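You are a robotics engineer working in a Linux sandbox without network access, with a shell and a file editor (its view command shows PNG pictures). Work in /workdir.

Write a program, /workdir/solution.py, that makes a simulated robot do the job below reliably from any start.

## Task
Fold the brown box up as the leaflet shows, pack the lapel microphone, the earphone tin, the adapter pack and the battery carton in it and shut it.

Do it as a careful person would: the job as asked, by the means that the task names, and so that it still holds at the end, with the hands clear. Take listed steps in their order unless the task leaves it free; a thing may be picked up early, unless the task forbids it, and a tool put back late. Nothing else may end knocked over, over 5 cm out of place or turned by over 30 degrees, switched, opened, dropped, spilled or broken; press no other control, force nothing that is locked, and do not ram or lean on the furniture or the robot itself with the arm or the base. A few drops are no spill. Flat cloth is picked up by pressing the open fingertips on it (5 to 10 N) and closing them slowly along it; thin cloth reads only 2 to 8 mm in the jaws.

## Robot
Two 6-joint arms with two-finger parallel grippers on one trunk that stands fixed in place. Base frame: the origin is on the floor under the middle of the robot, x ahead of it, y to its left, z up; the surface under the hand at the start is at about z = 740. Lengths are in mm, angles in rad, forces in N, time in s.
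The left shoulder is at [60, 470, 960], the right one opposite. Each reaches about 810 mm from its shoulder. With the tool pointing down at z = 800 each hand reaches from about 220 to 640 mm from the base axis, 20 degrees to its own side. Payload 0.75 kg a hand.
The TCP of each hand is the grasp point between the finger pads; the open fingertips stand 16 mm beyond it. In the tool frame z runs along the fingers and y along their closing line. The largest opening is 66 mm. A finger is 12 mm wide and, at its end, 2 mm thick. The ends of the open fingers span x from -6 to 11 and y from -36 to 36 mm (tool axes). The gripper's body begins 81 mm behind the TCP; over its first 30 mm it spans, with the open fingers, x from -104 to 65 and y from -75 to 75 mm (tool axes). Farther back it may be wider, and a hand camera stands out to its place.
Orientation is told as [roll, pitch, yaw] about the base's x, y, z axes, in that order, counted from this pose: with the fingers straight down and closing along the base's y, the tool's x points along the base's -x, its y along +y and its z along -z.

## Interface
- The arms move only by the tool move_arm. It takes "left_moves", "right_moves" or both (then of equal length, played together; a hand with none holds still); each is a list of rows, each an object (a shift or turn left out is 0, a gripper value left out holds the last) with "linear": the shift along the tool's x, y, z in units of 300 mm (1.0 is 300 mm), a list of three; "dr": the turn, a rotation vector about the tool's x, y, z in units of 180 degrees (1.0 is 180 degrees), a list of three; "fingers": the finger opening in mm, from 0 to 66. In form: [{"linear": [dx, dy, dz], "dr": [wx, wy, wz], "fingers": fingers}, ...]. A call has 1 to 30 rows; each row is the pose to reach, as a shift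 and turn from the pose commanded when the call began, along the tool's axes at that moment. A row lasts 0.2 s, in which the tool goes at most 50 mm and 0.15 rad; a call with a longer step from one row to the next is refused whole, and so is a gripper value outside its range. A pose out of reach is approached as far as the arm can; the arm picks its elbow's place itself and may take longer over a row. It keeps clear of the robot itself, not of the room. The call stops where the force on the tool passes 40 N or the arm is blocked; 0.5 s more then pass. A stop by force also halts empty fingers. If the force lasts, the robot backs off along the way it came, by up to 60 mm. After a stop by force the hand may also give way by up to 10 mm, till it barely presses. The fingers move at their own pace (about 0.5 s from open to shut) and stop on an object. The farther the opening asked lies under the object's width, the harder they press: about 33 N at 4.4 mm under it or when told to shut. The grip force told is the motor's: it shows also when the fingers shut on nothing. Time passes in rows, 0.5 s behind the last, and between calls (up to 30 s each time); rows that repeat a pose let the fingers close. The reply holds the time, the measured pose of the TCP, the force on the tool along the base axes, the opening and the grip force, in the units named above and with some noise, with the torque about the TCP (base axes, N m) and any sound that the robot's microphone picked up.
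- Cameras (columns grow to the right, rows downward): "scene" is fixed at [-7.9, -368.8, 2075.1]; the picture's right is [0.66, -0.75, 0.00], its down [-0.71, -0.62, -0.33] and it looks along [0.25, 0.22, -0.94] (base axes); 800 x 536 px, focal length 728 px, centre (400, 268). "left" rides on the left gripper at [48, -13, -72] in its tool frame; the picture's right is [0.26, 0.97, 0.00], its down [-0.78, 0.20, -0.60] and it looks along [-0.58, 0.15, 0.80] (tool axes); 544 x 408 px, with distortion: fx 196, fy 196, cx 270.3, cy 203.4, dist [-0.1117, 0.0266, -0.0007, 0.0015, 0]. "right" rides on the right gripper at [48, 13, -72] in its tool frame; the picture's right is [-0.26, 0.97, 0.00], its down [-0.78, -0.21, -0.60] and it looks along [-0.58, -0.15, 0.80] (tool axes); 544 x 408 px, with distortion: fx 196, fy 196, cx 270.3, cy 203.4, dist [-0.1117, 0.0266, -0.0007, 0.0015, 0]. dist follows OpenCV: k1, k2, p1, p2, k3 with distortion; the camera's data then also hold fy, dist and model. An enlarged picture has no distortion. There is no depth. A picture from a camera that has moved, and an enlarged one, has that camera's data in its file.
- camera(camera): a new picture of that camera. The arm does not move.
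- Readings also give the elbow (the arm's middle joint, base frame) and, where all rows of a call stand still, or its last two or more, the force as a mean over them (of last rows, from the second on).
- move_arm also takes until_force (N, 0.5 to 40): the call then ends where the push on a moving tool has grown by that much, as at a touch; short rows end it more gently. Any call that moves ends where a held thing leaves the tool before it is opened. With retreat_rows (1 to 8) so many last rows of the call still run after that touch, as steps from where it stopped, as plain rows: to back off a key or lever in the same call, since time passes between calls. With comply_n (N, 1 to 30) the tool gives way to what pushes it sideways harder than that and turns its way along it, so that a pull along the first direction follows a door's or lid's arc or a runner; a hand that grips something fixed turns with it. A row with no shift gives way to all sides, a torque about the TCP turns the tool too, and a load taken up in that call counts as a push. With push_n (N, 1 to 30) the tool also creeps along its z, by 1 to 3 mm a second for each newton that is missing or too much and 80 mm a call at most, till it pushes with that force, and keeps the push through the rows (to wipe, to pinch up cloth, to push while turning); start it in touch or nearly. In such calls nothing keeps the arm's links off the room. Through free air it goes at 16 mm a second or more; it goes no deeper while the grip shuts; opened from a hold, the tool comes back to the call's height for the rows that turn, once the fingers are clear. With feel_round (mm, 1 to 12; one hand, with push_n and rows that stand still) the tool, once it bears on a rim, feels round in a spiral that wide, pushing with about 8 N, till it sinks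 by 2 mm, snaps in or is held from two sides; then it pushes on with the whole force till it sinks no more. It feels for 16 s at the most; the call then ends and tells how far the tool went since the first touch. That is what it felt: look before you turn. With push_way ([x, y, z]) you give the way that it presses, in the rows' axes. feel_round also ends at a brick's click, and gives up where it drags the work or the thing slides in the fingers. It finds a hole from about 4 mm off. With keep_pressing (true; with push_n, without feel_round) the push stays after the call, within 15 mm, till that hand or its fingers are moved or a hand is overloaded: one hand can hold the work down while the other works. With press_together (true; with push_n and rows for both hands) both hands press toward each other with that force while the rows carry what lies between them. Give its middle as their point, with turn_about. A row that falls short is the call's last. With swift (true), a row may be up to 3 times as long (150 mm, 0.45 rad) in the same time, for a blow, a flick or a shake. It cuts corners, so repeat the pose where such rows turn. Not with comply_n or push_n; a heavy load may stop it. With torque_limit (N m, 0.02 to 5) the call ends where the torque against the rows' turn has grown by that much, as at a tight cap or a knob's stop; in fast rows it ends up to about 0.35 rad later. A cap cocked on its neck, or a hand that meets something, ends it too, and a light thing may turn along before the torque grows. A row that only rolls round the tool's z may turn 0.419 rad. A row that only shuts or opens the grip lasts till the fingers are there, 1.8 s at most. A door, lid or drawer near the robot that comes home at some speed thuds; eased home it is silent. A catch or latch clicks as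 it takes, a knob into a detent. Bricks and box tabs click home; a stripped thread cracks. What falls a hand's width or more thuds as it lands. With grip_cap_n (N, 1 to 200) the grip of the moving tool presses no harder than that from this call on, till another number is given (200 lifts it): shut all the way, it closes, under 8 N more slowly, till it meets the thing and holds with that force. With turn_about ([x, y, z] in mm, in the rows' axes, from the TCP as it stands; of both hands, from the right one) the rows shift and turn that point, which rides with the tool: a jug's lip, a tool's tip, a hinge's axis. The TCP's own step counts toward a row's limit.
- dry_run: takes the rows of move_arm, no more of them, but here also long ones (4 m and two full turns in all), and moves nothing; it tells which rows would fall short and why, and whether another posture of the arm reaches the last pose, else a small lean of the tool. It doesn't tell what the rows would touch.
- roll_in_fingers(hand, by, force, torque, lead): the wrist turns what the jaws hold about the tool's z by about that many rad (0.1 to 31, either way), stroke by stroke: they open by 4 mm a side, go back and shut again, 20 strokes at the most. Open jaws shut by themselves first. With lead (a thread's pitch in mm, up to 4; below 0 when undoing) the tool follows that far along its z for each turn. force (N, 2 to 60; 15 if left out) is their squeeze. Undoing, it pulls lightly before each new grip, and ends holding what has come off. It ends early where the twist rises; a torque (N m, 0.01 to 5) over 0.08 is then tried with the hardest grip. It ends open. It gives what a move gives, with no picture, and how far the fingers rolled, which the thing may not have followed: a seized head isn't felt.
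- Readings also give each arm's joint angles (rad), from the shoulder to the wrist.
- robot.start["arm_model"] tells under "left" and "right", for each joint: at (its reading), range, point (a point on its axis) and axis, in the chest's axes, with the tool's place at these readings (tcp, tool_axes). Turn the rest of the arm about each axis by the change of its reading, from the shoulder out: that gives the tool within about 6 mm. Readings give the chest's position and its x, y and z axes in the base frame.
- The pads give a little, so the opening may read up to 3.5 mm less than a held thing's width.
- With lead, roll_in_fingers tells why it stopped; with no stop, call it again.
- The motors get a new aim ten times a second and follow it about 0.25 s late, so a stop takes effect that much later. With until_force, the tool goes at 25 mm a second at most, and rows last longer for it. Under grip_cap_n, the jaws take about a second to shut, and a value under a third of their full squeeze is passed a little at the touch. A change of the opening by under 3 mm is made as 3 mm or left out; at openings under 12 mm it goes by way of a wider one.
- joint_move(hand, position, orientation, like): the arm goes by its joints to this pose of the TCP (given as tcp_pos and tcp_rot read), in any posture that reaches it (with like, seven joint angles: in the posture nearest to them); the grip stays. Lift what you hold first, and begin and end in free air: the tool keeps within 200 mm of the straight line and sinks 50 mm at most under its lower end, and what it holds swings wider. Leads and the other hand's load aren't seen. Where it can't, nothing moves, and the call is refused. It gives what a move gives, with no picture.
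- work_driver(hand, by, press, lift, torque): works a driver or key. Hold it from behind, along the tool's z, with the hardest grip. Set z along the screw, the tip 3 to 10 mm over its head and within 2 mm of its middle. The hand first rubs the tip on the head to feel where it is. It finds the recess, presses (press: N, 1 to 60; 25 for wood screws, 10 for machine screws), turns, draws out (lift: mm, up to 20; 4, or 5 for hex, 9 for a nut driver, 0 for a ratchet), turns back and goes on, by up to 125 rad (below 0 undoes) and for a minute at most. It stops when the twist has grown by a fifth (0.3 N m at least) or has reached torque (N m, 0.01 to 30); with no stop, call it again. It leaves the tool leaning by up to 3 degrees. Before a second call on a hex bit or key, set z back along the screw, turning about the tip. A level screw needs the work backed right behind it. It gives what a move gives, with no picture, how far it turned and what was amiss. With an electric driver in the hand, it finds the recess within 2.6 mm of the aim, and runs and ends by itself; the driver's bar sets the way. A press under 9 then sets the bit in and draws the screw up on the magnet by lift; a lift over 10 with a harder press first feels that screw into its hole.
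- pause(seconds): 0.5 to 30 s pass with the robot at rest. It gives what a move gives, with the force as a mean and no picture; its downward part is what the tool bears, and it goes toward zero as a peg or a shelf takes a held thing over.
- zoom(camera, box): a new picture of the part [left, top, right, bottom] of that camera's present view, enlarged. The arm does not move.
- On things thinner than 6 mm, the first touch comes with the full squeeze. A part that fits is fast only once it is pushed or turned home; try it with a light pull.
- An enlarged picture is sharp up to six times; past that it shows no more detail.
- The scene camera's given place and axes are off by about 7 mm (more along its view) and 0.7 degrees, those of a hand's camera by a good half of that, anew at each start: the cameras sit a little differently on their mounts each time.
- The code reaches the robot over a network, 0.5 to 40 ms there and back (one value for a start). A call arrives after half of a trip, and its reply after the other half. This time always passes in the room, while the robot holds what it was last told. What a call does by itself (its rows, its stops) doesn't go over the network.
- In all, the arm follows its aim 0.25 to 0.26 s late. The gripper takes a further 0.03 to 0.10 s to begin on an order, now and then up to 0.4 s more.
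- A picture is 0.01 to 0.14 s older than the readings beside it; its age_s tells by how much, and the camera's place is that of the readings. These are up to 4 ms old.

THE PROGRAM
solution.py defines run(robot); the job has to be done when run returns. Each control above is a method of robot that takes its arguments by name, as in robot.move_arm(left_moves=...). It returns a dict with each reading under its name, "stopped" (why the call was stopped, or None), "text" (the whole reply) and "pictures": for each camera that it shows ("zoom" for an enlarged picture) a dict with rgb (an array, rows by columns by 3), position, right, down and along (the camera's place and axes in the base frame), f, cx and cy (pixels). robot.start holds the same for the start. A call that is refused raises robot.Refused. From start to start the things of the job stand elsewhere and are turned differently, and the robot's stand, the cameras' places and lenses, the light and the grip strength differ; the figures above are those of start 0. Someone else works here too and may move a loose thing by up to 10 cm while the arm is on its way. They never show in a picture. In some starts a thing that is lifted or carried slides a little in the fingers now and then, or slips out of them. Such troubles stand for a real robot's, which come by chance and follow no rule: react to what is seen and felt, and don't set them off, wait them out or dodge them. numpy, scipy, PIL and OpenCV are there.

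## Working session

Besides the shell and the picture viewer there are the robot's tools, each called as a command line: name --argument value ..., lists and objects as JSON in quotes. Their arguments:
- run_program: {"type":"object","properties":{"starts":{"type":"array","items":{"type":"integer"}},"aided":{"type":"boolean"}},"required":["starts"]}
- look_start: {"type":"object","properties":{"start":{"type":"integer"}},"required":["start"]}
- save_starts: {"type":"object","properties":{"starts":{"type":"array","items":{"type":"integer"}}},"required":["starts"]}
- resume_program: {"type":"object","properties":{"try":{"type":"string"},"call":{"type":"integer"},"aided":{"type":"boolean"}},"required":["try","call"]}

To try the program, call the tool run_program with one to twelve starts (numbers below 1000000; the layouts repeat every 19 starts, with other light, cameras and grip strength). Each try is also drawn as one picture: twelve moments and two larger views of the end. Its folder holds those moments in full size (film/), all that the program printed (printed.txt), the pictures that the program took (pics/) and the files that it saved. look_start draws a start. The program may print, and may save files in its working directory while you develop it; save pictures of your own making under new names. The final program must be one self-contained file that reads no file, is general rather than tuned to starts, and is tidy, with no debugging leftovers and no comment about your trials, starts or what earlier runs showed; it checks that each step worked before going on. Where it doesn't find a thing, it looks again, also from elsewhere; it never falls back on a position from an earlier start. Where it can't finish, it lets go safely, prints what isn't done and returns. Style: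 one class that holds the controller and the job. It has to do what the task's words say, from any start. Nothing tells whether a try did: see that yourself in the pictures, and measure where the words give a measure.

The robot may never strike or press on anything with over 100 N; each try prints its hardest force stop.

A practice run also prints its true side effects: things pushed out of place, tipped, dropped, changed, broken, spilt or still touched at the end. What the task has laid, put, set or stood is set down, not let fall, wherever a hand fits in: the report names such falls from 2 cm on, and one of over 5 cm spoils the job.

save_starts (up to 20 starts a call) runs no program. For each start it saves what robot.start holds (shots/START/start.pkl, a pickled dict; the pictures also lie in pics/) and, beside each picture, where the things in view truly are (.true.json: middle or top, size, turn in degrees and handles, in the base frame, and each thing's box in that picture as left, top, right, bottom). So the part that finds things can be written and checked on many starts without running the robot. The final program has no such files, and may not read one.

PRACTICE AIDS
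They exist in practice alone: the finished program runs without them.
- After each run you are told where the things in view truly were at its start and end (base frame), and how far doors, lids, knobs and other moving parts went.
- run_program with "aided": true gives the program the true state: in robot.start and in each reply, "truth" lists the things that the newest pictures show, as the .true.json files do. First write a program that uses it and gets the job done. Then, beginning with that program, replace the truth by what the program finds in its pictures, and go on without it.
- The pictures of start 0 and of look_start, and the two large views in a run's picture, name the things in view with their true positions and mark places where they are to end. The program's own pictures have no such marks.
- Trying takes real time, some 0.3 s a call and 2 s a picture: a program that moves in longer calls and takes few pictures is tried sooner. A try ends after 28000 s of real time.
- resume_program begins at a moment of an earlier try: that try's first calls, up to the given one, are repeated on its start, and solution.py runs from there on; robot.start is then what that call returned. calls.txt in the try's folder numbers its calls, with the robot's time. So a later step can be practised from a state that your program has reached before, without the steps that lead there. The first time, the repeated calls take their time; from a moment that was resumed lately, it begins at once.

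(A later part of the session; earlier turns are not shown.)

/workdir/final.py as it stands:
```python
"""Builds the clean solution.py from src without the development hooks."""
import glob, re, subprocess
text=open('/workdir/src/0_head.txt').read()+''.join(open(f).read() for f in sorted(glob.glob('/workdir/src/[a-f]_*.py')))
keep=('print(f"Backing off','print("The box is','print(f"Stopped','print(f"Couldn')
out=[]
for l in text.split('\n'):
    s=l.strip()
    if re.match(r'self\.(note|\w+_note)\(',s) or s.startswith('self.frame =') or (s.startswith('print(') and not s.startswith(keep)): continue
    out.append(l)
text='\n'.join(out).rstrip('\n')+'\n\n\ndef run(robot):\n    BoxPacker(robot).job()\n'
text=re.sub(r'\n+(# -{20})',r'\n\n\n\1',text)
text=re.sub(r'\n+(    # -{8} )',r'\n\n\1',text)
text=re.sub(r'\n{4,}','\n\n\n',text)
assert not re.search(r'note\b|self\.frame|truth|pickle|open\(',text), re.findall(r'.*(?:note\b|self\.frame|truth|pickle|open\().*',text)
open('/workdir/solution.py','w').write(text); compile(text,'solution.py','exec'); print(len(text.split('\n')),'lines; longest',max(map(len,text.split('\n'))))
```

```bash
cd /workdir && cat src/e_goods.py src/b_goods.py && grep -n "find 5[89]\|find 60\|Backing" runs/117_start346/out.txt && ls runs/117_start346 | grep -i "find" | head -30
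```

```text
    # -------- the goods

    def find(self, name):
        """Looks for a thing with the scene camera and, unless that shows it clearly, with the right
        hand's: first near where it was or in front of the box, then all over the table."""
        near = self.goods[name][:3, 3] if name in self.goods else carry(self.box, [0, -220, 10])
        for reach in (330, 330, 900):
            picture = self.look_down(np.array([near, carry(self.box, [0, 0, 10])]), reach - 100)
            found = find_thing(picture, self.scene_camera, GOODS[name], near, reach)
            self.find_note(name, picture, self.scene_camera, found)
            if found and found[0] < 0.8:
                self.goods[name] = found[1]
            elif not self.guarded(partial(self.study, name, found[1][:3, 3] if found else near)):
                continue
            self.first_seen.setdefault(name, self.goods[name])
            return
        raise GiveUp(f"the {name} is nowhere to be seen")

    def study(self, name, near):
        """Looks at a thing from several sides, as it may lean on something or lie on its side. Tells
        whether it was seen."""
        thing, views = GOODS[name], []
        for distance, style in ((170, (15, 0, 0)), (130, (20, 90, 90)), (130, (25, 60, -70)), (260, (10, 0, 30))):
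            if distance > 200 and len(views) > 1:
                break
            picture, camera = self.look_from("right", np.r_[near[:2], TABLE + 20], distance, style)
            found = find_thing(picture, camera, thing, near)
            self.find_note(name, picture, camera, found)
            if found:
                views.append(found)
                near = found[1][:3, 3]
        self.swing(right=self.within_reach("right", shift([0, 0, 60]) @ self.target("right")))
        self.park()
        if not views:
            return False
        planes, start = np.concatenate([view[2] for view in views]), min(views, key=lambda view: view[0])[1]
        tips = [rx(0.6), rx(-0.6), ry(0.6), ry(-0.6), rx(np.pi / 2), ry(np.pi / 2)]
        tipped = min((fit_thing(thing, planes, start @ pose(R, [0, 0, 12]), range(6)) for R in tips), key=lambda fit: fit[0])
        flat = fit_thing(thing, planes, start, (0, 1, 5))
        self.goods[name] = flat[1] if flat[0] < tipped[0] + 0.35 else tipped[1]
        print("  study", name, round(flat[0], 2), round(tipped[0], 2), (inv(self.box) @ self.goods[name])[:3].round(2).tolist())
        return True

    def inside(self, name):
        """Whether a thing was last seen between the walls and low enough for the lid to shut."""
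        return (abs(carry(inv(self.box), self.goods[name][:3, 3])) < [82, 76, 29]).all()

    def wall_gap(self, tip, opening):
        """How far the fingers stay from the tray's walls."""
        fingers = np.concatenate([(FINGER[::5] + [0, opening / 2, 0]) * [1, s, 1] for s in (1, -1)])
        x, y, z = carry(inv(self.box) @ tip, fingers).T
        return np.maximum(abs(np.maximum(abs(x) - 96, np.maximum(y - 88, -88 - y))) - 4, z - 51).min()

    def grasp(self, name):
        """How to take a thing as it lies to its place in the box or, if it doesn't lie flat, back to
        where it was: the fingertips' poses at both ends, and the thing's width between them."""
        thing, G = GOODS[name], self.goods[name]
        frame, width = jaws_frame(thing, G)
        if lies_flat(G):
            there = self.box @ shift([*thing.spot, CARD + thing.size[2] / 2])
        else:
            up = frame[:3, :3].T @ G[:3, 2] * np.sign(G[2, 2])
            there = pose(rotmat(unit([up[1], -up[0], 0]) * min(np.arccos(up[2]), 0.65)), self.first_seen[name][:3, 3])
            there[2, 3] += FOOT + 2 - carry(there @ inv(frame) @ G, body(thing, True))[:, 2].min()

        def ends(style):
            lean, out, flip = style
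            R = ry(-np.radians(out)) @ rx(np.radians(lean)) @ rz(flip * np.pi / 2) @ DOWN
            return [T @ pose(R, [0, 6 * np.tan(np.radians(lean)), -3]) for T in (frame, there)]

        outs = (0, 4, 8, 12, -6, 18, -12, -18) if width != thing.size[2] else (0, 15, -15, 30, -30)
        styles = [(lean, out, flip) for out in outs for lean in (*range(0, 40, 4), *range(-6, -40, -6)) for flip in (1, -1)]
        styles.sort(key=lambda k: max(2 - min(self.wall_gap(T, width + 12) for T in ends(k)), 0) // 2)
        return *ends(self.easiest("right", lambda k: [shift([0, 0, z]) @ T for T in ends(k) for z in (0, 65)], styles)), width

    def approach(self, name):
        """Brings the right hand over a thing and makes sure by its camera how that lies. Gives the grasp."""
        studied = not lies_flat(self.goods[name])
        for _ in range(4):
            pick = self.grasp(name)[0]
            self.swing(fingers={"right": 66}, right=self.within_reach("right", shift([0, 0, 20]) @ pick @ shift([0, 0, -75])))
            if studied:
                return self.grasp(name)
            picture, camera = self.look_now("right")
            found = find_thing(picture, camera, GOODS[name], pick[:3, 3])
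            self.find_note(name, picture, camera, found)
            if found and found[0] < 0.9:
                moved, self.goods[name] = apart(found[1], self.goods[name])[0], found[1]
                if moved < 25:
                    return self.grasp(name)
            else:
                self.swing(right=self.within_reach("right", shift([0, 0, 60]) @ self.target("right")))
                studied = self.study(name, (found[1] if found else pick)[:3, 3])
                if not studied:
                    break
        raise Upset(f"the {name} is not where it seemed to be")

    def fetch(self, name):
        """Picks a thing up and sets it down as its grasp says, going low till it has to cross a wall."""
        def above(T, z):
            return shift([0, 0, z]) @ T

        self.set_down.discard(name)
        pick, place, width = self.approach(name)
        flat, gate = lies_flat(self.goods[name]), 110 + GOODS[name].size[1] / 2
        self.swing(fingers={"right": min(width + 18, 66)}, right=above(pick, 65))
        self.glide(right=above(pick, 24))
        self.settle("right")
        picture, camera = self.look_now("right")
        found = find_thing(picture, camera, GOODS[name], pick[:3, 3])
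        self.find_note(name, picture, camera, found)
        if flat and found and found[0] < 0.9 and apart(found[1], self.goods[name])[0] > 9:
            self.goods[name] = found[1]
            raise Upset(f"the {name} has been moved")
        self.glide(speed=40, right=pick)
        self.note("right", "at " + name)
        if self.tip("right")[2, 3] > pick[2, 3] + 7:
            raise Upset(f"a finger has come down on the {name}")
        self.settle("right", tries=1)
        if abs(self.grip("right", 0, 25) - width + 1) > 6:
            raise Upset(f"the jaws have missed the {name}")
        way = [above(pick, 64), above(place, 64)]
        if flat and carry(inv(self.box), pick[:3, 3])[1] < -gate:
            before = shift((-gate - GOODS[name].spot[1]) * self.box[:3, 1]) @ place
            way = [above(pick, 28), above(before, 30), above(before, 64), way[-1]]
        self.carrying = True
        try:
            self.glide(speed=80, right=way[:-1])
            self.check_box()
            self.glide(speed=80, right=[way[-1], above(place, 14)])
            self.settle("right", tries=2)
            self.glide(speed=20, right=above(place, -1))
        except Upset:
            if self.grip("right", 0, 25) < width - 7:
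                raise
            if apart(self.tip("right"), place)[0] > 18:
                self.glide(right=above(self.target("right"), max(pick[2, 3] + 64 - self.target("right")[2, 3], 0)))
                self.glide(speed=60, right=[above(pick, 64), above(pick, 1)])
                raise
        finally:
            self.carrying = False
        self.note("right", "down")
        if flat and self.reply["right_gripper_width"] > width - 7:
            self.set_down.add(name)
        self.grip("right", min(width + 10, 66))
        self.goods[name] = place @ inv(pick) @ self.goods[name]
        self.glide(right=above(place, 75))
        self.park()


# ---------------------------------------------------------------- the goods in a picture
# A thing's frame: origin in its middle, x across it, y along it, z up.

# Size, radius of the corners, heights between which the colour is at its widest, colour, place in the box.
Thing = namedtuple("Thing", "size corner flank colour spot")
GOODS = {"lapel microphone": Thing((46, 82, 21), 8.0, (-4.5, 4.5), "blue", (34, -26)),
         "earphone tin": Thing((49, 49, 20), 24.5, (7, 10), "white", (34, 50)),
         "adapter pack": Thing((36, 74, 20), 0.5, (-10, 10), "yellow", (-36, -29)),
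         "battery carton": Thing((32, 56, 18), 0.5, (-9, 9), "green", (-36, 46))}
FOOT = TABLE + 3.5                     # between the heights of the goods' tray and the box's floor


def body(thing, whole=False):
    """Points that span a thing, or what has its colour."""
    half, ways = np.array(thing.size) / 2, np.radians(np.arange(7.5, 360, 15))
    ways = np.c_[np.cos(ways), np.sin(ways)]
    rim = np.sign(ways) * (half[:2] - thing.corner) + thing.corner * ways
    return np.array([(x, y, z) for x, y in rim for z in ((-half[2], half[2]) if whole else thing.flank)])


def jaws_frame(thing, G):
    """A frame in the middle of a thing with x along the way to shut the jaws and y level; and the thing's width that way."""
    across = 0 if abs(G[2, 0]) < 0.7 else 2
    x = G[:3, across]
    if thing.size[0] == thing.size[1]:
        across = 0 if abs(G[2, 2]) > 0.5 else 2
        x = np.eye(3)[0] if lies_flat(G) else G[:3, 2] if across else unit(np.cross([0, 0, 1], G[:3, 2]))
    x = x if x[0] > 0 else -x
    y = unit(np.cross([0, 0, 1], x))
    return pose(np.column_stack([x, y, np.cross(x, y)]), G[:3, 3]), thing.size[across]


def lies_flat(G):
    return abs(G[2, 2]) > 0.98


def tint(rgb, colour):
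    """How strongly each pixel has a colour, and levels at which to part that from the rest."""
    rgb = cv2.GaussianBlur(rgb, (0, 0), 0.7).astype(np.float32)
    grey = rgb[(abs(warmth(rgb) - 0.03) < 0.08) & (rgb.mean(2) > 70)]
    r, g, b = (rgb * np.median(grey) / np.median(grey, axis=0)).transpose(2, 0, 1)
    if colour == "white":
        return np.minimum(r, b), np.linspace(0.8 * np.median(grey), 235, 8)
    more, less, levels = {"blue": (b, r, (0.1, 0.16, 0.24)), "green": (g, np.maximum(r, b), (0.05, 0.09, 0.14)),
                          "yellow": (np.minimum(r, g), b, (0.2, 0.3, 0.42))}[colour]
    return (more - less) / (more + less + 40), levels


def patches(picture, camera, thing):
    """Each patch of a thing's colour and about its size: a first guess at the thing's pose, and
    planes through the camera that enclose the patch."""
    image, levels = tint(picture["rgb"], thing.colour)
    ways = np.radians(np.arange(0, 360, 10))
    ways = np.c_[np.cos(ways), np.sin(ways)]
    for level in levels:
        mask = (image > level).astype(np.uint8)
        for contour in cv2.findContours(mask, cv2.RETR_LIST, cv2.CHAIN_APPROX_SIMPLE)[0]:
            if cv2.contourArea(contour, oriented=True) > -60:
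                continue
            rays = rays_of(picture, camera, cv2.convexHull(contour)[:, 0] + 0.5)
            centre, sides, turn = cv2.minAreaRect(np.float32(at_height(camera, rays, FOOT + 0.7 * thing.size[2])))
            if 0.5 * thing.size[1] < max(sides) < 1.8 * thing.size[1] and min(sides) > 0.4 * thing.size[0]:
                along = unit(rays.mean(0))
                across = np.array([unit(np.cross(along, camera[:3, 1])), unit(np.cross(along, np.cross(along, camera[:3, 1])))])
                reach = (rays @ across.T / (rays @ along)[:, None] @ ways.T).max(0) + 0.3 / picture["f"]
                normals = (ways @ across - np.outer(reach, along)) / np.hypot(1, reach)[:, None]
                yield (pose(rz(np.radians(turn + 90 * (sides[0] > sides[1]))), [*centre, FOOT + thing.size[2] / 2]),
                       np.c_[normals, -normals @ camera[:3, 3]])


def fit_thing(thing, planes, start, free):
    """Moves a thing, by some of the six parts of a nudge, till it touches the planes from inside.
    Gives how badly it then fits (0 is perfect) and its pose."""
    points, parts = body(thing), np.eye(6)[list(free)] * [1, 1, 1, 6, 6, 6]

    def gaps(x):
        return np.r_[(carry(nudged(start, x @ parts), points) @ planes[:, :3].T).max(0) + planes[:, 3], 0.02 * x]

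    fit = least_squares(gaps, np.zeros(len(parts)), loss="cauchy", max_nfev=30)
    return np.log1p((fit.fun[:len(planes)] / 1.5) ** 2).mean(), nudged(start, fit.x @ parts)


def find_thing(picture, camera, thing, near, reach=330):
    """The patch that is most like a thing lying flat, within reach of a place: how badly it fits,
    the thing's pose and the patch's planes. None if there is no such patch."""
    found = [(*fit_thing(thing, planes, start, (0, 1, 5)), planes) for start, planes in patches(picture, camera, thing)
             if np.linalg.norm(start[:2, 3] - near[:2]) < reach]
    return min(found, key=lambda f: f[0] + np.linalg.norm(f[1][:2, 3] - near[:2]) / 400, default=None)
105:  find 583 lapel microphone scene 0.13 [ 35. -24.] 0
106:  find 584 earphone tin scene 0.01 [  37. -242.] 78
109:  find 586 earphone tin hand 0.19 [  36. -242.] 105
111:  find 591 earphone tin hand 1.28 [  53. -484.] 157 ('TRUE', [100.0, -247.0, 14.0], 0)
112:Backing off: the jaws have missed the earphone tin
114:  find 604 earphone tin scene 0.01 [ 105. -245.] 94
117:  find 606 earphone tin hand 0.14 [ 104. -244.] 101
s_562_find.png
s_564_find.png
s_570_find.png
s_583_find.png
s_584_find.png
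s_586_find.png
s_591_find.png
s_604_find.png
s_606_find.png
s_613_find.png
s_626_find.png
s_627_find.png
s_630_find.png
s_637_find.png
s_650_find.png
s_651_find.png
s_653_find.png
s_660_find.png
s_674_find.png
s_675_find.png
s_676_find.png
s_677_find.png
s_678_find.png
```

```bash
cd /workdir && python3 final.py && sed -n 1,440p solution.py
```

```text
1992 lines; longest 129
"""Folds a flat mailer blank into a box in the leaflet's order, packs four things in it and shuts it.

All three cameras first look at the flat blank, which gives its place, the cameras' true places and
the errors of the joints' readings. One hand then holds the card down while the other bends each
panel so far that it springs back to where it belongs: the sides, their ears, the front wall till
its tabs click, the back wall, the lid's wings and its flap. The goods are found by their colours
and set down on the floor of the box; last, the lid goes over and its flap is tucked in.

After each step the arms move out of the scene camera's view and a model of the box is fitted to the
picture. The step is repeated unless it has worked.

Lengths are in mm and forces in N; fold angles and hand styles are in degrees, other angles in rad.
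"""
import re
from collections import namedtuple
from functools import cache, partial

import cv2
import numpy as np
from scipy.interpolate import interp1d
from scipy.ndimage import gaussian_filter, map_coordinates
from scipy.optimize import least_squares
from scipy.spatial.transform import Rotation


# ---------------------------------------------------------------- rigid motions

DOWN = np.diag([-1.0, 1.0, -1.0])


def rx(a):
    c, s = np.cos(a), np.sin(a)
    return np.array([[1, 0, 0], [0, c, -s], [0, s, c]])


def ry(a):
    c, s = np.cos(a), np.sin(a)
    return np.array([[c, 0, s], [0, 1, 0], [-s, 0, c]])


def rz(a):
    c, s = np.cos(a), np.sin(a)
    return np.array([[c, -s, 0], [s, c, 0], [0, 0, 1]])


def rotvec(R):
    return Rotation.from_matrix(R).as_rotvec()


def rotmat(w):
    return cv2.Rodrigues(np.asarray(w, float))[0]


def pose(R, p):
    T = np.eye(4)
    T[:3, :3] = R
    T[:3, 3] = p
    return T


def shift(p):
    return pose(np.eye(3), p)


def inv(T):
    return pose(T[:3, :3].T, -T[:3, :3].T @ T[:3, 3])


def carry(T, points):
    return np.asarray(points, float) @ T[:3, :3].T + T[:3, 3]


def unit(v):
    v = np.asarray(v, float)
    return v / np.linalg.norm(v)


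def blend(A, B, f):
    turn = rotvec(A[:3, :3].T @ B[:3, :3])
    return pose(A[:3, :3] @ rotmat(f * turn), A[:3, 3] + f * (B[:3, 3] - A[:3, 3]))


def apart(A, B):
    """Distance in mm and angle in rad between two poses."""
    return np.linalg.norm(A[:3, 3] - B[:3, 3]), np.linalg.norm(rotvec(A[:3, :3].T @ B[:3, :3]))


def nudged(T, x):
    """T shifted by x[:3] and turned by x[3:], a turn counting as mm at a lever of 200 mm."""
    return pose(rotmat(x[3:6] / 200) @ T[:3, :3], T[:3, 3] + x[:3])


def spread(values, along):
    """Values in between those of a list, at fractional indices."""
    return interp1d(np.arange(len(values)), np.asarray(values, float), axis=0)(along)


def yaw_of(T):
    return np.arctan2(T[1, 0], T[0, 0])


# ---------------------------------------------------------------- the arms

HANDS = ("left", "right")
MIRROR = {"left": -1.0, "right": 1.0}
SHOULDER = {"left": np.array([60.0, 470.0, 960.0]), "right": np.array([60.0, -470.0, 960.0])}
UPPER_ARM, FOREARM, WRIST_TO_TCP = np.array([60.0, 0.0, 300.0]), 300.0, 199.7
JOINT_LOW = np.array([-3.05, -1.81, 0.04, -3.05, -1.83, -3.05])
JOINT_HIGH = np.array([3.05, 1.22, 3.10, 3.05, 2.19, 3.05])
TIP = shift([2.5, 0.0, 16.0])          # the middle between the fingertips, from the TCP
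HALF_TIP = 5.7                         # half a fingertip's width
FINGER = np.array([[x * (HALF_TIP + 0.3 * s), y, -s] for s in np.arange(0, 60, 0.5)      # its edges, from its tip
                   for x in (-1, 1) for y in (0.105 * s, 2 + 0.443 * s)])
HAND = np.array([[x, s * y, z] for s in (-1, 1) for x, y, z in      # corners of the rail and the cameras, from the fingertips
                 [(-25, 76, -90), (20, 76, -90), (-25, 76, -115), (20, 76, -115), (-107, 25, -119), (-107, 25, -144),
                  (-65, 25, -162), (63, 25, -84), (63, 25, -109)]])
STAND = (180.0, 835.0)                 # x and z of the front top edge of the robot's own stand


def links(hand, q):
    """Pose of the TCP, and a point on each joint's axis with that axis."""
    s, shoulder = MIRROR[hand], SHOULDER[hand]
    R1 = rz(s * q[0])
    elbow = shoulder + R1 @ ry(q[1]) @ UPPER_ARM
    R3 = R1 @ ry(q[1] + q[2])
    wrist = elbow + FOREARM * R3[:, 2]
    R4 = R3 @ rz(s * q[3])
    R6 = R4 @ ry(q[4]) @ rz(s * q[5])
    points = np.array([shoulder, shoulder, elbow, wrist, wrist, wrist])
    axes = np.array([[0, 0, s], R1[:, 1], R1[:, 1], s * R3[:, 2], R4[:, 1], s * R6[:, 2]])
    return pose(R6, wrist + WRIST_TO_TCP * R6[:, 2]), points, axes


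def forward(hand, q):
    return links(hand, q)[0]


def inverse(hand, T):
    """Joint angles for a pose of the TCP (elbow up, wrist unflipped), or None out of reach."""
    s = MIRROR[hand]
    w = T[:3, 3] - WRIST_TO_TCP * T[:3, 2] - SHOULDER[hand]
    upper, crook = np.linalg.norm(UPPER_ARM), np.arctan2(UPPER_ARM[0], UPPER_ARM[2])
    c = (w @ w - upper ** 2 - FOREARM ** 2) / (2 * upper * FOREARM)
    if abs(c) > 1:
        return None
    bend, q1 = np.arccos(c), np.arctan2(w[1], w[0])
    lean = np.arctan2(np.hypot(w[0], w[1]), w[2]) - np.arctan2(FOREARM * np.sin(bend), upper + FOREARM * c)
    M = (rz(q1) @ ry(lean + bend)).T @ T[:3, :3]
    return np.array([s * q1, lean - crook, bend + crook, s * np.arctan2(M[1, 2], M[0, 2]),
                     np.arccos(np.clip(M[2, 2], -1, 1)), s * np.arctan2(M[2, 1], -M[2, 0])])


def jacobian(hand, q):
    """How the fingertips' middle shifts (mm) with each joint (rad)."""
    T, points, axes = links(hand, q)
    return np.cross(axes, (T @ TIP)[:3, 3] - points).T


def lag(hand, q, way):
    """By how much the joints stay behind their aim, from friction (`way` says where each last
    turned, from -1 to 1) and from the arm's weight."""
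    reach = np.linalg.norm((links(hand, q)[1][3] - SHOULDER[hand])[:2]) / 500
    friction = np.array([0.12, 0.2 + 0.66 * reach, 0.4, 0.15, 0.18, 0.17])
    return np.radians(way * friction - [0, 1.05 * reach - 0.55, 0, -0.35 * MIRROR[hand], 0.2, 0])


def ease(hand, tip):
    """How far a pose of the fingertips lies inside the arm's comfortable range; below 0 outside."""
    q = inverse(hand, tip @ inv(TIP))
    if q is None:
        return -30.0 - np.linalg.norm(carry(tip, [0, 0, -WRIST_TO_TCP - TIP[2, 3]]) - SHOULDER[hand]) / 100
    return np.degrees(min((q - JOINT_LOW).min() - 0.12, (JOINT_HIGH - q).min() - 0.12, q[2] - 0.75, q[4] - 0.26))


def winds_round(hand, tips):
    """Whether a joint would have to pass its stop between some poses of the fingertips."""
    joints = [q for q in (inverse(hand, tip @ inv(TIP)) for tip in tips) if q is not None]
    return any(abs(a - b).max() > 3.5 for a, b in zip(joints, joints[1:]))


def arm_shapes(hand, q):
    """Convex shapes, as lists of points, that hold the upper arm, the forearm and the hand."""
    T, (shoulder, _, elbow, wrist, *_), _ = links(hand, q)
    cube = 45 * (np.indices((2, 2, 2)).reshape(3, -1).T * 2 - 1)
    gripper = carry(T @ TIP, np.r_[1.1 * HAND, cube / [3, 1, 9]])
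    return [np.r_[shoulder + 1.5 * cube, elbow + 1.7 * cube], np.r_[elbow + cube, wrist + cube], np.r_[wrist + cube, gripper]]


def aim(lean, heading, roll):
    """Tool axes: the fingers point `lean` degrees off straight down, toward `heading` (degrees
    from +x); with roll 0 they close along y and with roll 90 along x, before the lean."""
    h = np.radians(heading)
    return rotmat(np.radians(lean) * np.array([np.sin(h), -np.cos(h), 0])) @ rz(np.radians(roll)) @ DOWN


# ---------------------------------------------------------------- the blank
# Box frame: origin on the table under the middle of the floor panel, x across the blank and away
# from the robot, y along it toward the lid, z up.

TABLE = 740.0
CARD = 2.8
HALF_OUTLINE = [(76, 355.5), (87.7, 314.8), (93, 314.8), (93, 308), (133.3, 292.2), (133.3, 192.4),
                (122.5, 171.6), (109, 155.3), (99.5, 149.5), (93, 147.6), (93, 141.7), (97, 141.7), (97, 89),
                (100, 89), (100, 145.2), (134.4, 145.2), (143.8, 126), (143.8, 88.8), (145.6, 88.8),
                (145.6, -88.6), (143.8, -88.6), (143.8, -127.2), (134, -147.2), (100, -147.2), (100, -141),
                (94.2, -141), (90.8, -193.3), (70, -193.3), (69, -196.3), (37.5, -196.3), (36.5, -193.3)]
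OUTLINE = np.array(HALF_OUTLINE + [(-x, y) for x, y in HALF_OUTLINE[::-1]])


def mirrored(half):
    """A whole outline from its far half."""
    return half + [(-x, y) for x, y in half[::-1]]


# Each panel: the panel it hangs on, a point of its crease, the way from there to its free edge
# (degrees from +x) and its corners, all as they lie in the flat blank.
PANELS = {
    "floor": (None, (0, 0), 0, mirrored([(96.5, 91.6), (96.5, -91.6)])),
    "front wall": ("floor", (0, -91.6), -90, mirrored([(98, -91.6), (98, -140.5)])),
    "wall top": ("front wall", (0, -140.5), -90, mirrored([(94.2, -140.5), (94, -147.4)])),
    "inner wall": ("wall top", (0, -147.4), -90, mirrored([(94, -147.4), (90.8, -193.3)])),
    "back wall": ("floor", (0, 91.6), 90, mirrored([(97, 140.5), (97, 91.6)])),
    "lid": ("back wall", (0, 140.5), 90, mirrored([(92.5, 314), (92.5, 140.5)])),
    "flap": ("lid", (0, 314), 90, mirrored([(76, 355.5), (88, 314)])),
}
ENDS = {"near": -1, "far": 1}
for end, s in ENDS.items():
    for name, parent, crease, way, corners in [
            ("side", "floor", (96.5, 0), 90 - 90 * s, [(145.6, 88.6), (145.6, -88.6), (96.5, -88.6), (96.5, 88.6)]),
            ("front ear", end + " side", (122, -88.3), -90,
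             [(143.8, -88.3), (143.8, -127.2), (134, -147.2), (100, -147.2), (100, -88.3)]),
            ("back ear", end + " side", (122, 88.3), 90,
             [(134.4, 145.2), (143.8, 126), (143.8, 88.3), (100, 88.3), (100, 145.2)]),
            ("wing", "lid", (92, 227), 90 - 90 * s,
             [(133.3, 292.2), (133.3, 192.4), (122.5, 171.6), (109, 155.3), (99.5, 149.5), (92, 147.6), (92, 308.4)])]:
        PANELS[f"{end} {name}"] = (parent, (s * crease[0], crease[1]), way, [(s * x, y) for x, y in corners[::s]])


@cache
def crease_of(panel):
    """A crease's frame in the flat blank: x toward the free edge, y along the crease, z up."""
    _, point, way, _ = PANELS[panel]
    return pose(rz(np.radians(way)), [*point, CARD / 2])


def width_of(panel):
    """From a panel's crease to its free edge."""
    return carry(inv(crease_of(panel)), [(x, y, 0) for x, y in PANELS[panel][3]])[:, 0].max()


def sprung_back(angle):
    """The angle at which a panel rests after it was held at another for some seconds."""
    return 0.63 * (angle - 9)


def folded(angles):
    """For each panel, the motion from the flat blank to where these fold angles (degrees) put it."""
    motions = {"floor": np.eye(4)}
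    for panel, (parent, *_) in PANELS.items():
        if parent:
            crease = crease_of(panel)
            motions[panel] = motions[parent] @ crease @ pose(ry(-np.radians(angles[panel])), 0) @ inv(crease)
    return motions


def outline_samples(step=5.0):
    """Points along the flat blank's rim (box frame) with their outward normals."""
    points, normals = [], []
    for a, b in zip(OUTLINE, np.roll(OUTLINE, -1, 0)):
        length = np.linalg.norm(b - a)
        in_slit = a[0] == b[0] and 96 < abs(a[0]) < 101
        if length > 10 and not in_slit:
            t = (b - a) / length
            for f in np.linspace(3, length - 3, max(int(length / step), 2)):
                points.append([*(a + t * f), 0.0])
                normals.append([-t[1], t[0], 0.0])
    return np.array(points), np.array(normals)


# ---------------------------------------------------------------- pictures


def camera_pose(picture):
    u, _, vt = np.linalg.svd(np.column_stack([picture["right"], picture["down"], picture["along"]]))
    return pose(u @ vt, picture["position"])


def project(picture, camera, points):
    """The pixels at which points in the room appear."""
    d = (points - camera[:3, 3]) @ camera[:3, :3]
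    z = np.maximum(d[..., 2], 1e-3)
    x, y = d[..., 0] / z, d[..., 1] / z
    if "dist" in picture:
        k1, k2, p1, p2, k3 = picture["dist"]
        r = np.minimum(x * x + y * y, 9)
        g = 1 + r * (k1 + r * (k2 + r * k3))
        x, y = x * g + 2 * p1 * x * y + p2 * (r + 2 * x * x), y * g + p1 * (r + 2 * y * y) + 2 * p2 * x * y
    return np.stack([picture["cx"] + picture["f"] * x, picture["cy"] + picture.get("fy", picture["f"]) * y], -1)


def sample(image, pixels):
    return map_coordinates(image, [pixels[..., 1] - 0.5, pixels[..., 0] - 0.5], order=1, mode="nearest")


def from_above(picture, camera, frame, xs, ys):
    """The picture laid on the xy plane of `frame`: row i is xs[i], column j is ys[j]."""
    x, y = np.meshgrid(xs, ys, indexing="ij")
    px = project(picture, camera, carry(frame, np.stack([x, y, 0 * x], -1))).astype(np.float32) - 0.5
    return cv2.remap(picture["rgb"], px[..., 0], px[..., 1], cv2.INTER_LINEAR)


def warmth(rgb):
    """Red against blue, whatever the brightness: about 0.3 on the card and 0 on the table."""
    a = rgb.astype(np.float32)
    return (a[..., 0] - a[..., 2]) / (a[..., 0] + a[..., 2] + 25)


def search_blank(picture, camera):
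    """Coarse pose of the flat blank on the table, and how well it matches (1 is perfect)."""
    cell = 4.0
    xs, ys = np.arange(-100, 1100, cell), np.arange(-700, 800, cell)
    top = from_above(picture, camera, shift([0, 0, TABLE + CARD]), xs, ys)
    warm = warmth(top)
    lit = top.mean(2) > 45
    warm -= np.median(warm[lit & (abs(xs - 500) < 250)[:, None] & (abs(ys) < 450)[None]].clip(max=0.12))
    score = (np.clip((warm - 0.09) / 0.04, -1, 1) * np.where(lit, 1, 0.3)).astype(np.float32)
    best, mid = (-np.inf,), 100
    for yaw in np.radians(np.arange(-50, 51, 2)):
        shape = np.zeros((2 * mid + 1, 2 * mid + 1), np.uint8)
        cv2.fillPoly(shape, [np.round((OUTLINE @ rz(yaw)[:2, :2].T)[:, ::-1] / cell + mid).astype(np.int32)], 1)
        ring = cv2.dilate(shape, np.ones((9, 9), np.uint8)) - shape
        match = cv2.matchTemplate(score, (shape / shape.sum() - ring / ring.sum()).astype(np.float32), cv2.TM_CCORR)
        i, j = np.unravel_index(match.argmax(), match.shape)
        best = max(best, (match[i, j] / 2, yaw, xs[i + mid], ys[j + mid]))
    return pose(rz(best[1]), [best[2], best[3], TABLE]), best[0]


def fit_rim(picture, camera, trust=0.01):
    """Refines a camera's pose in the box frame on the flat blank's rim; `trust` is how many pixels
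    a shift of the camera by 1 mm counts. Gives the pose and its covariance, or None."""
    points, normals = outline_samples()
    rgb = picture["rgb"].astype(np.float32)
    brown, light = gaussian_filter(rgb[..., 0] - rgb[..., 2], 0.6), rgb.mean(2)
    height, width = light.shape
    x = np.zeros(6)
    for reach in (24, 16, 10, 6, 4, 3, 3):
        T = nudged(camera, x)
        facing = ((T[:3, 3] - points) * normals).sum(1) > 0
        rim = points + np.outer(np.where(facing, 0, CARD), [0, 0, 1])
        px = project(picture, T, rim)
        along = project(picture, T, rim + np.cross(normals, [0, 0, 1])) - px
        n = np.c_[-along[:, 1], along[:, 0]] / (np.linalg.norm(along, axis=1)[:, None] + 1e-9)
        n *= np.sign(((project(picture, T, rim + normals) - px) * n).sum(1))[:, None]
        steps = np.arange(-reach - 3, reach + 3.01, 0.5)
        line = px[:, None] + steps[None, :, None] * n[:, None]
        b, lum = sample(brown, line), sample(light, line)
        fall = (b[:, :-4] - b[:, 4:])[:, 4:-4]
        i, k = np.arange(len(px)), np.clip(fall.argmax(1), 1, fall.shape[1] - 2)
        before, peak, after = fall[i, k - 1], fall[i, k], fall[i, k + 1]
        offset = steps[k + 6] + 0.5 * np.clip(0.5 * (before - after) / np.minimum(before - 2 * peak + after, -1e-6), -1, 1)
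        ok = (px > 4).all(1) & (px < [width - 4, height - 4]).all(1) & ((rim - T[:3, 3]) @ T[:3, 2] > 20)
        ok &= (peak > 8) & (lum[i, k + 12] > 0.55 * lum[i, k]) & (b[i, k + 12] < b[i, k] - 0.2 * lum[i, k])
        if ok.sum() < 30:
            return None
        seen = (px + offset[:, None] * n)[ok]

        def misses(x):
            off = ((project(picture, nudged(camera, x), rim[ok]) - seen) * n[ok]).sum(1)
            return np.r_[off, np.tile(trust * x[:3] / 10, 100), 0.01 * x[3:]]

        fit = least_squares(misses, x, loss="cauchy", f_scale=max(reach / 8, 0.4))
        x = fit.x
    if (abs(fit.fun[:ok.sum()]) < 0.8).mean() < 0.75:
        return None
    return nudged(camera, x), 0.25 * np.linalg.inv(fit.jac.T @ fit.jac)


FINGER_ENDS = [np.array([[-2.8, s * 33.2, 16], [8.4, s * 33.2, 16], [8.4, s * 35, 16]]) for s in (1, -1)]


def fingertip_bounds(pictures, mount):
    """For each open fingertip in a hand camera's view: some directions, and how far it reaches along them."""
    light = np.sort([p["rgb"].mean(2) for p in pictures], axis=0)[-2].astype(np.float32)
    fine = cv2.resize(light, None, fx=4, fy=4, interpolation=cv2.INTER_CUBIC)
    rows, columns = np.indices(fine.shape)
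    bounds = []
    for end in FINGER_ENDS:
        middle = end.mean(0)
        tip, root = project(pictures[0], mount, np.array([middle, middle * [1, 1.1, 0]]))
        near = np.hypot(columns / 4 - tip[0], rows / 4 - tip[1]) < 30
        dark = near & (fine < np.percentile(fine[near], [4, 80]).mean())
        _, labels, stats, _ = cv2.connectedComponentsWithStats(dark.astype(np.uint8))
        finger = labels == 1 + stats[1:, cv2.CC_STAT_AREA].argmax()
        ways = np.array([rz(a)[:2, :2] @ unit(tip - root) for a in np.radians([-50, -25, 0, 25, 50])])
        bounds.append((ways, ((np.c_[columns[finger], rows[finger]] + 0.5) / 4 @ ways.T).max(0)))
    return bounds


def free_strip(picture, camera, box):
    """The table's edge in front of the flat blank and the foot of the leaflet's stand behind it, each as
    x at y = 0 and a slope. They are the long straight lines nearest to the blank."""
    cell = 2.0
    xs, ys = np.arange(120, 900, cell), np.arange(-420, 420, cell)
    top = from_above(picture, camera, shift([0, 0, TABLE]), xs, ys).astype(float)
    unseen = np.uint8(top.max(2) == 0)
    corners = carry(box, np.c_[OUTLINE, 0 * OUTLINE[:, 0]])
    cv2.fillPoly(unseen, [np.round((corners[:, 1::-1] - [ys[0], xs[0]]) / cell).astype(np.int32)], 1)

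    def lines(light, starts, span, slopes):
        """How the light rises across each of some lines, all along it."""
        rise = gaussian_filter(np.log(light + 12), (1, 3), order=(1, 0))
        rise[cv2.dilate(unseen, np.ones((7, 7), np.uint8)) > 0] = np.nan
        y = np.arange(*span, 6.0)
        x = starts[:, None, None] + np.outer(slopes, y)
        return map_coordinates(rise, [(x - xs[0]) / cell, (0 * x + y - ys[0]) / cell], order=1)

    def nearest(strength, starts, slopes):
        first = np.argmax(strength.max(1) > 0.4 * strength.max())
        i, j = np.unravel_index(strength[first:first + 5].argmax(), (5, len(slopes)))
        return starts[first + i], slopes[j]

    starts, slopes = np.arange(box[0, 3] - 60, 160, -cell), np.linspace(-0.06, 0.06, 25)
    rises = np.ma.masked_invalid(lines(top[..., 2], starts, (-410, 410), slopes))      # the wooden rim is dark in blue
    edge = nearest(np.ma.median(rises, 2).filled(0) * np.minimum(rises.count(2) / 50, 1), starts, slopes)
    starts, slopes = np.arange(box[0, 3] + 130, 820, cell), np.linspace(-0.36, 0.36, 73)
    rises = np.nan_to_num(lines(top.mean(2), starts, (-120, 170), slopes))
    return edge, nearest(np.percentile(abs(rises), 35, axis=2), starts, slopes)


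# ---------------------------------------------------------------- the half-folded box in a picture

FOLDS = [panel for panel in PANELS if panel != "floor"]
SLABS = [(panel, corners) for panel, (*_, corners) in PANELS.items()]
SLABS += [("inner wall", [(s * 70, -193), (s * 69, -196.3), (s * 37.5, -196.3), (s * 36.5, -193)][::s]) for s in (1, -1)]


@cache
def slab_points(step=4.0):
    """The corners of both faces of all slabs, and points along their cut edges with the ways
    these face; each with the number of its slab."""
```

```bash
cd /workdir && sed -n 440,610p solution.py
```

```text
    these face; each with the number of its slab."""
    corners, cuts = [], []
    flat = [np.float32(outline) for _, outline in SLABS]
    for i, outline in enumerate(flat):
        corners += [(i, x, y, z) for x, y in outline for z in (0, CARD)]
        for a, b in zip(outline, np.roll(outline, -1, 0)):
            out = unit([a[1] - b[1], b[0] - a[0]])
            out *= np.sign(out @ (a - outline.mean(0)))
            count = int(np.linalg.norm(b - a) / step)
            for p in a + np.outer((np.arange(count) + 0.5) / max(count, 1), b - a):
                if all(cv2.pointPolygonTest(other, tuple(p + out), False) < 0 for other in flat):
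                    cuts.append((i, *p, CARD / 2, *out, 0))
    return np.array(corners), np.array(cuts)


def on_slabs(motions, rows, columns=slice(1, 4), moved=1):
    """Points or ways listed with the numbers of their slabs, carried by the slabs' motions."""
    M = motions[rows[:, 0].astype(int)]
    return np.einsum("nij,nj->ni", M[:, :3, :3], rows[:, columns]) + moved * M[:, :3, 3]


def slab_motions(box, angles):
    motions = folded(angles)
    return box @ np.array([motions[panel] for panel, _ in SLABS])


def paint(picture, camera, motions):
    """Which slab (counted from 1) each pixel would show."""
    rows = slab_points()[0]
    corners = on_slabs(motions, rows)
    px = np.round(16 * (project(picture, camera, corners) - 0.5)).astype(np.int32)
    ends = np.searchsorted(rows[:, 0], np.arange(len(SLABS) + 1))
    shown = np.zeros(picture["rgb"].shape[:2], np.uint8)
    for i in np.argsort(np.add.reduceat(corners[:, 2], ends[:-1]) / np.diff(ends)):
        cv2.fillConvexPoly(shown, cv2.convexHull(px[ends[i]:ends[i + 1]]), int(i) + 1, shift=4)
    return shown


def covered(picture, camera, shapes):
    """The pixels that convex shapes, each given by points in the room, would cover."""
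    mask = np.zeros(picture["rgb"].shape[:2], np.uint8)
    for points in shapes:
        px = project(picture, camera, np.asarray(points, float)).clip(-9999, 9999)
        cv2.fillConvexPoly(mask, cv2.convexHull(np.round(px).astype(np.int32)), 1)
    return mask > 0


def rays_of(picture, camera, px):
    """The ways in the room along which pixels look."""
    flat = (px.reshape(-1, 1, 2) - [picture["cx"], picture["cy"]]) / [picture["f"], picture.get("fy", picture["f"])]
    if "dist" in picture:
        flat = cv2.undistortPoints(flat, np.eye(3), np.array(picture["dist"]))
    return flat.reshape(px.shape) @ camera[:3, :2].T + camera[:3, 2]


def at_height(camera, rays, z):
    """The x and y at which a camera's rays come down to a height."""
    return camera[:2, 3] + rays[..., :2] * (camera[2, 3] - z) / np.maximum(-rays[..., 2:], 1e-3)


def card_evidence(rgb, plain, ground, arms):
    """For each pixel, how much it looks like card (-1 to 1) and like a dark cut edge of it (0 to 1).
    `plain` marks where nothing else is as brown, `ground` the brownish floor of the room and `arms`
    where the robot's black arms may be in the way. Behind those, a pixel tells nothing."""
    def disc(size):
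        return cv2.getStructuringElement(cv2.MORPH_ELLIPSE, (size, size))

    warm, light = warmth(cv2.GaussianBlur(rgb, (0, 0), 0.6)), np.log(rgb.mean(2, dtype=np.float32) + 10)
    top = max((plain & ~ground & (light > 4), light > 3), key=lambda mask: min(mask.sum(), 5000))
    top &= ~arms | (light > np.percentile(light[top], 80) - 0.5)
    warm = (warm - np.percentile(warm[top], 25)) / 0.1 - 1
    black = arms & (warm < 0) & (light < np.percentile(light[top & (warm < 0)], 60) - 0.3)
    hidden = arms & (cv2.dilate(cv2.erode(black.astype(np.uint8), disc(7)), disc(23)) > 0)
    warm = np.where(ground, 1.8 * (warm - 0.4), warm)
    like = np.where((light < 3.2) | (warm > 4), np.minimum(warm, 0), 1.3 * warm).clip(-1, 1)
    dark = cv2.morphologyEx(light, cv2.MORPH_BLACKHAT, disc(7))
    dark = np.minimum(cv2.GaussianBlur(dark, (0, 0), 1) / 0.3, 1) * np.clip(2 * cv2.GaussianBlur(like, (0, 0), 1.5) + 0.8, 0, 1)
    like = 0.55 * like + 0.45 * cv2.dilate(like, np.ones((3, 3), np.uint8))      # painted slabs come out half a pixel too wide
    return np.where(hidden, 0, np.where(plain, like, np.minimum(like, -0.05))), np.where(hidden, 0.2, dark)


def likeness(picture, camera, evidence, box, angles):
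    """How well a box so placed and folded explains the picture."""
    like, dark = evidence
    motions, cuts = slab_motions(box, angles), slab_points()[1]
    shown = paint(picture, camera, motions)
    points = on_slabs(motions, cuts)
    sight = camera[:3, 3] - points
    facing = (on_slabs(motions, cuts, slice(4, 7), 0) * sight).sum(1) / np.linalg.norm(sight, axis=1)
    px = project(picture, camera, points)
    column, row = np.clip(px, 0, np.array(shown.shape[::-1]) - 1).astype(int).T
    expected = 0.7 * np.maximum(facing, 0) * (shown[row, column] == cuts[:, 0] + 1)
    return cv2.mean(like, shown)[0] * cv2.countNonZero(shown) + 25 * expected @ (sample(dark, px) - expected / 2)


def climb(score, x, moves, steps):
    """Goes uphill along the given moves, in ever smaller steps. Gives the score and the place."""
    best = score(x)
    for step in steps:
        for _ in range(12):
            before = best
            for move in moves:
                for sign in (step, -step):
                    gone = False
                    while (value := score(x + sign * move)) > best:
                        best, x, gone = value, x + sign * move, True
                    if gone:
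                        break
            if best < before + 5:
                break
    return best, x


def fit_box(picture, camera, evidence, box, guesses, loose):
    """The box's pose and fold angles that explain a picture best. Each guess holds all angles, and
    the first is the likeliest. Only the `loose` angles may change; those on which the guesses differ
    are searched for most widely."""
    known, guesses = guesses[0], np.array([[0, 0, 0] + [guess[fold] for fold in loose] for guess in guesses])
    doubtful = np.ptp(guesses, axis=0) > 1
    least = np.array([-70 if fold.endswith(" ear") else -4 for fold in loose])
    middle = carry(box, [0, 70 * np.cos(np.radians(known["back wall"])), 0])

    def unpack(x):
        return shift([*x[:2], 0] + middle) @ pose(rz(x[2] / 150), 0) @ shift(-middle) @ box, {**known, **dict(zip(loose, x[3:]))}

    def score(x):
        surprise = np.log1p(((x - guesses) / np.where(doubtful, 8, 3))[:, 3:] ** 2).sum(1) + 4 * (np.arange(len(guesses)) > 0)
        return likeness(picture, camera, evidence, *unpack(x)) - 20 * surprise.min() if (x[3:] >= least).all() else -np.inf

    def best(results):
        return max(results, key=lambda result: result[0])[1]

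    placing = list(np.eye(3 + len(loose))[:3])
    bends = [{fold: 0.35 if fold in ("back wall", "lid") else 1} for fold in loose]
    bends += [{"back wall": 1, "lid": -1.2}, {"front wall": 1, "wall top": -1}, {"front wall": 1, "wall top": -2},
              {"wall top": 2, "inner wall": -2.2}]
    bending = [np.r_[0, 0, 0, [bend.get(fold, 0) for fold in loose]] for bend in bends if set(bend) <= set(loose)]
    starts = [climb(score, guess, placing, (16, 4, 1)) for guess in guesses]
    x = best(starts)
    if doubtful.any():
        tries = np.tile([x, guesses[0]], (50 * min(doubtful.sum(), 3) ** 2, 1))
        tries[:, doubtful] = np.random.default_rng(0).uniform(guesses.min(0) - 12, guesses.max(0) + 12, tries.shape)[:, doubtful]
        tries = [start for _, start in starts] + sorted(tries, key=score)[-3:]
        x = best(climb(score, start, placing + [bend for bend in bending if bend[doubtful].any()], (4, 1.5)) for start in tries)
    for _ in range(2):
        for i, fold in enumerate(loose):
            tries = np.tile(x, (64, 1))
            tries[1:, 3 + i] = np.linspace(least[i], 120, 63)
            x = max(tries, key=score)
        x = climb(score, x, placing + bending, (2, 1, 0.4))[1]
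    return unpack(x)


def misfit(picture, camera, evidence, box, angles):
    """The share of a box's outline along which the picture shows no card inside or card outside,
    plus the share by which the arms hide more than half of it."""
    shown = paint(picture, camera, slab_motions(box, angles))
    solid, near, far = (shown > 0).astype(np.uint8), np.ones((7, 7), np.uint8), np.ones((15, 15), np.uint8)
    inside = (cv2.erode(solid, near) > cv2.erode(solid, far)) & (shown != 1)
    outside = cv2.dilate(solid, far) > cv2.dilate(solid, near)
    if not outside.any():
        return 1.0
    within, without = evidence[0][inside], evidence[0][outside]
    return ((within < -0.5).sum() + (without > 0.5).sum()) / len(without) + max((without == 0).mean() - 0.5, 0)


# ---------------------------------------------------------------- the goods in a picture
# A thing's frame: origin in its middle, x across it, y along it, z up.

# Size, radius of the corners, heights between which the colour is at its widest, colour, place in the box.
Thing = namedtuple("Thing", "size corner flank colour spot")
```

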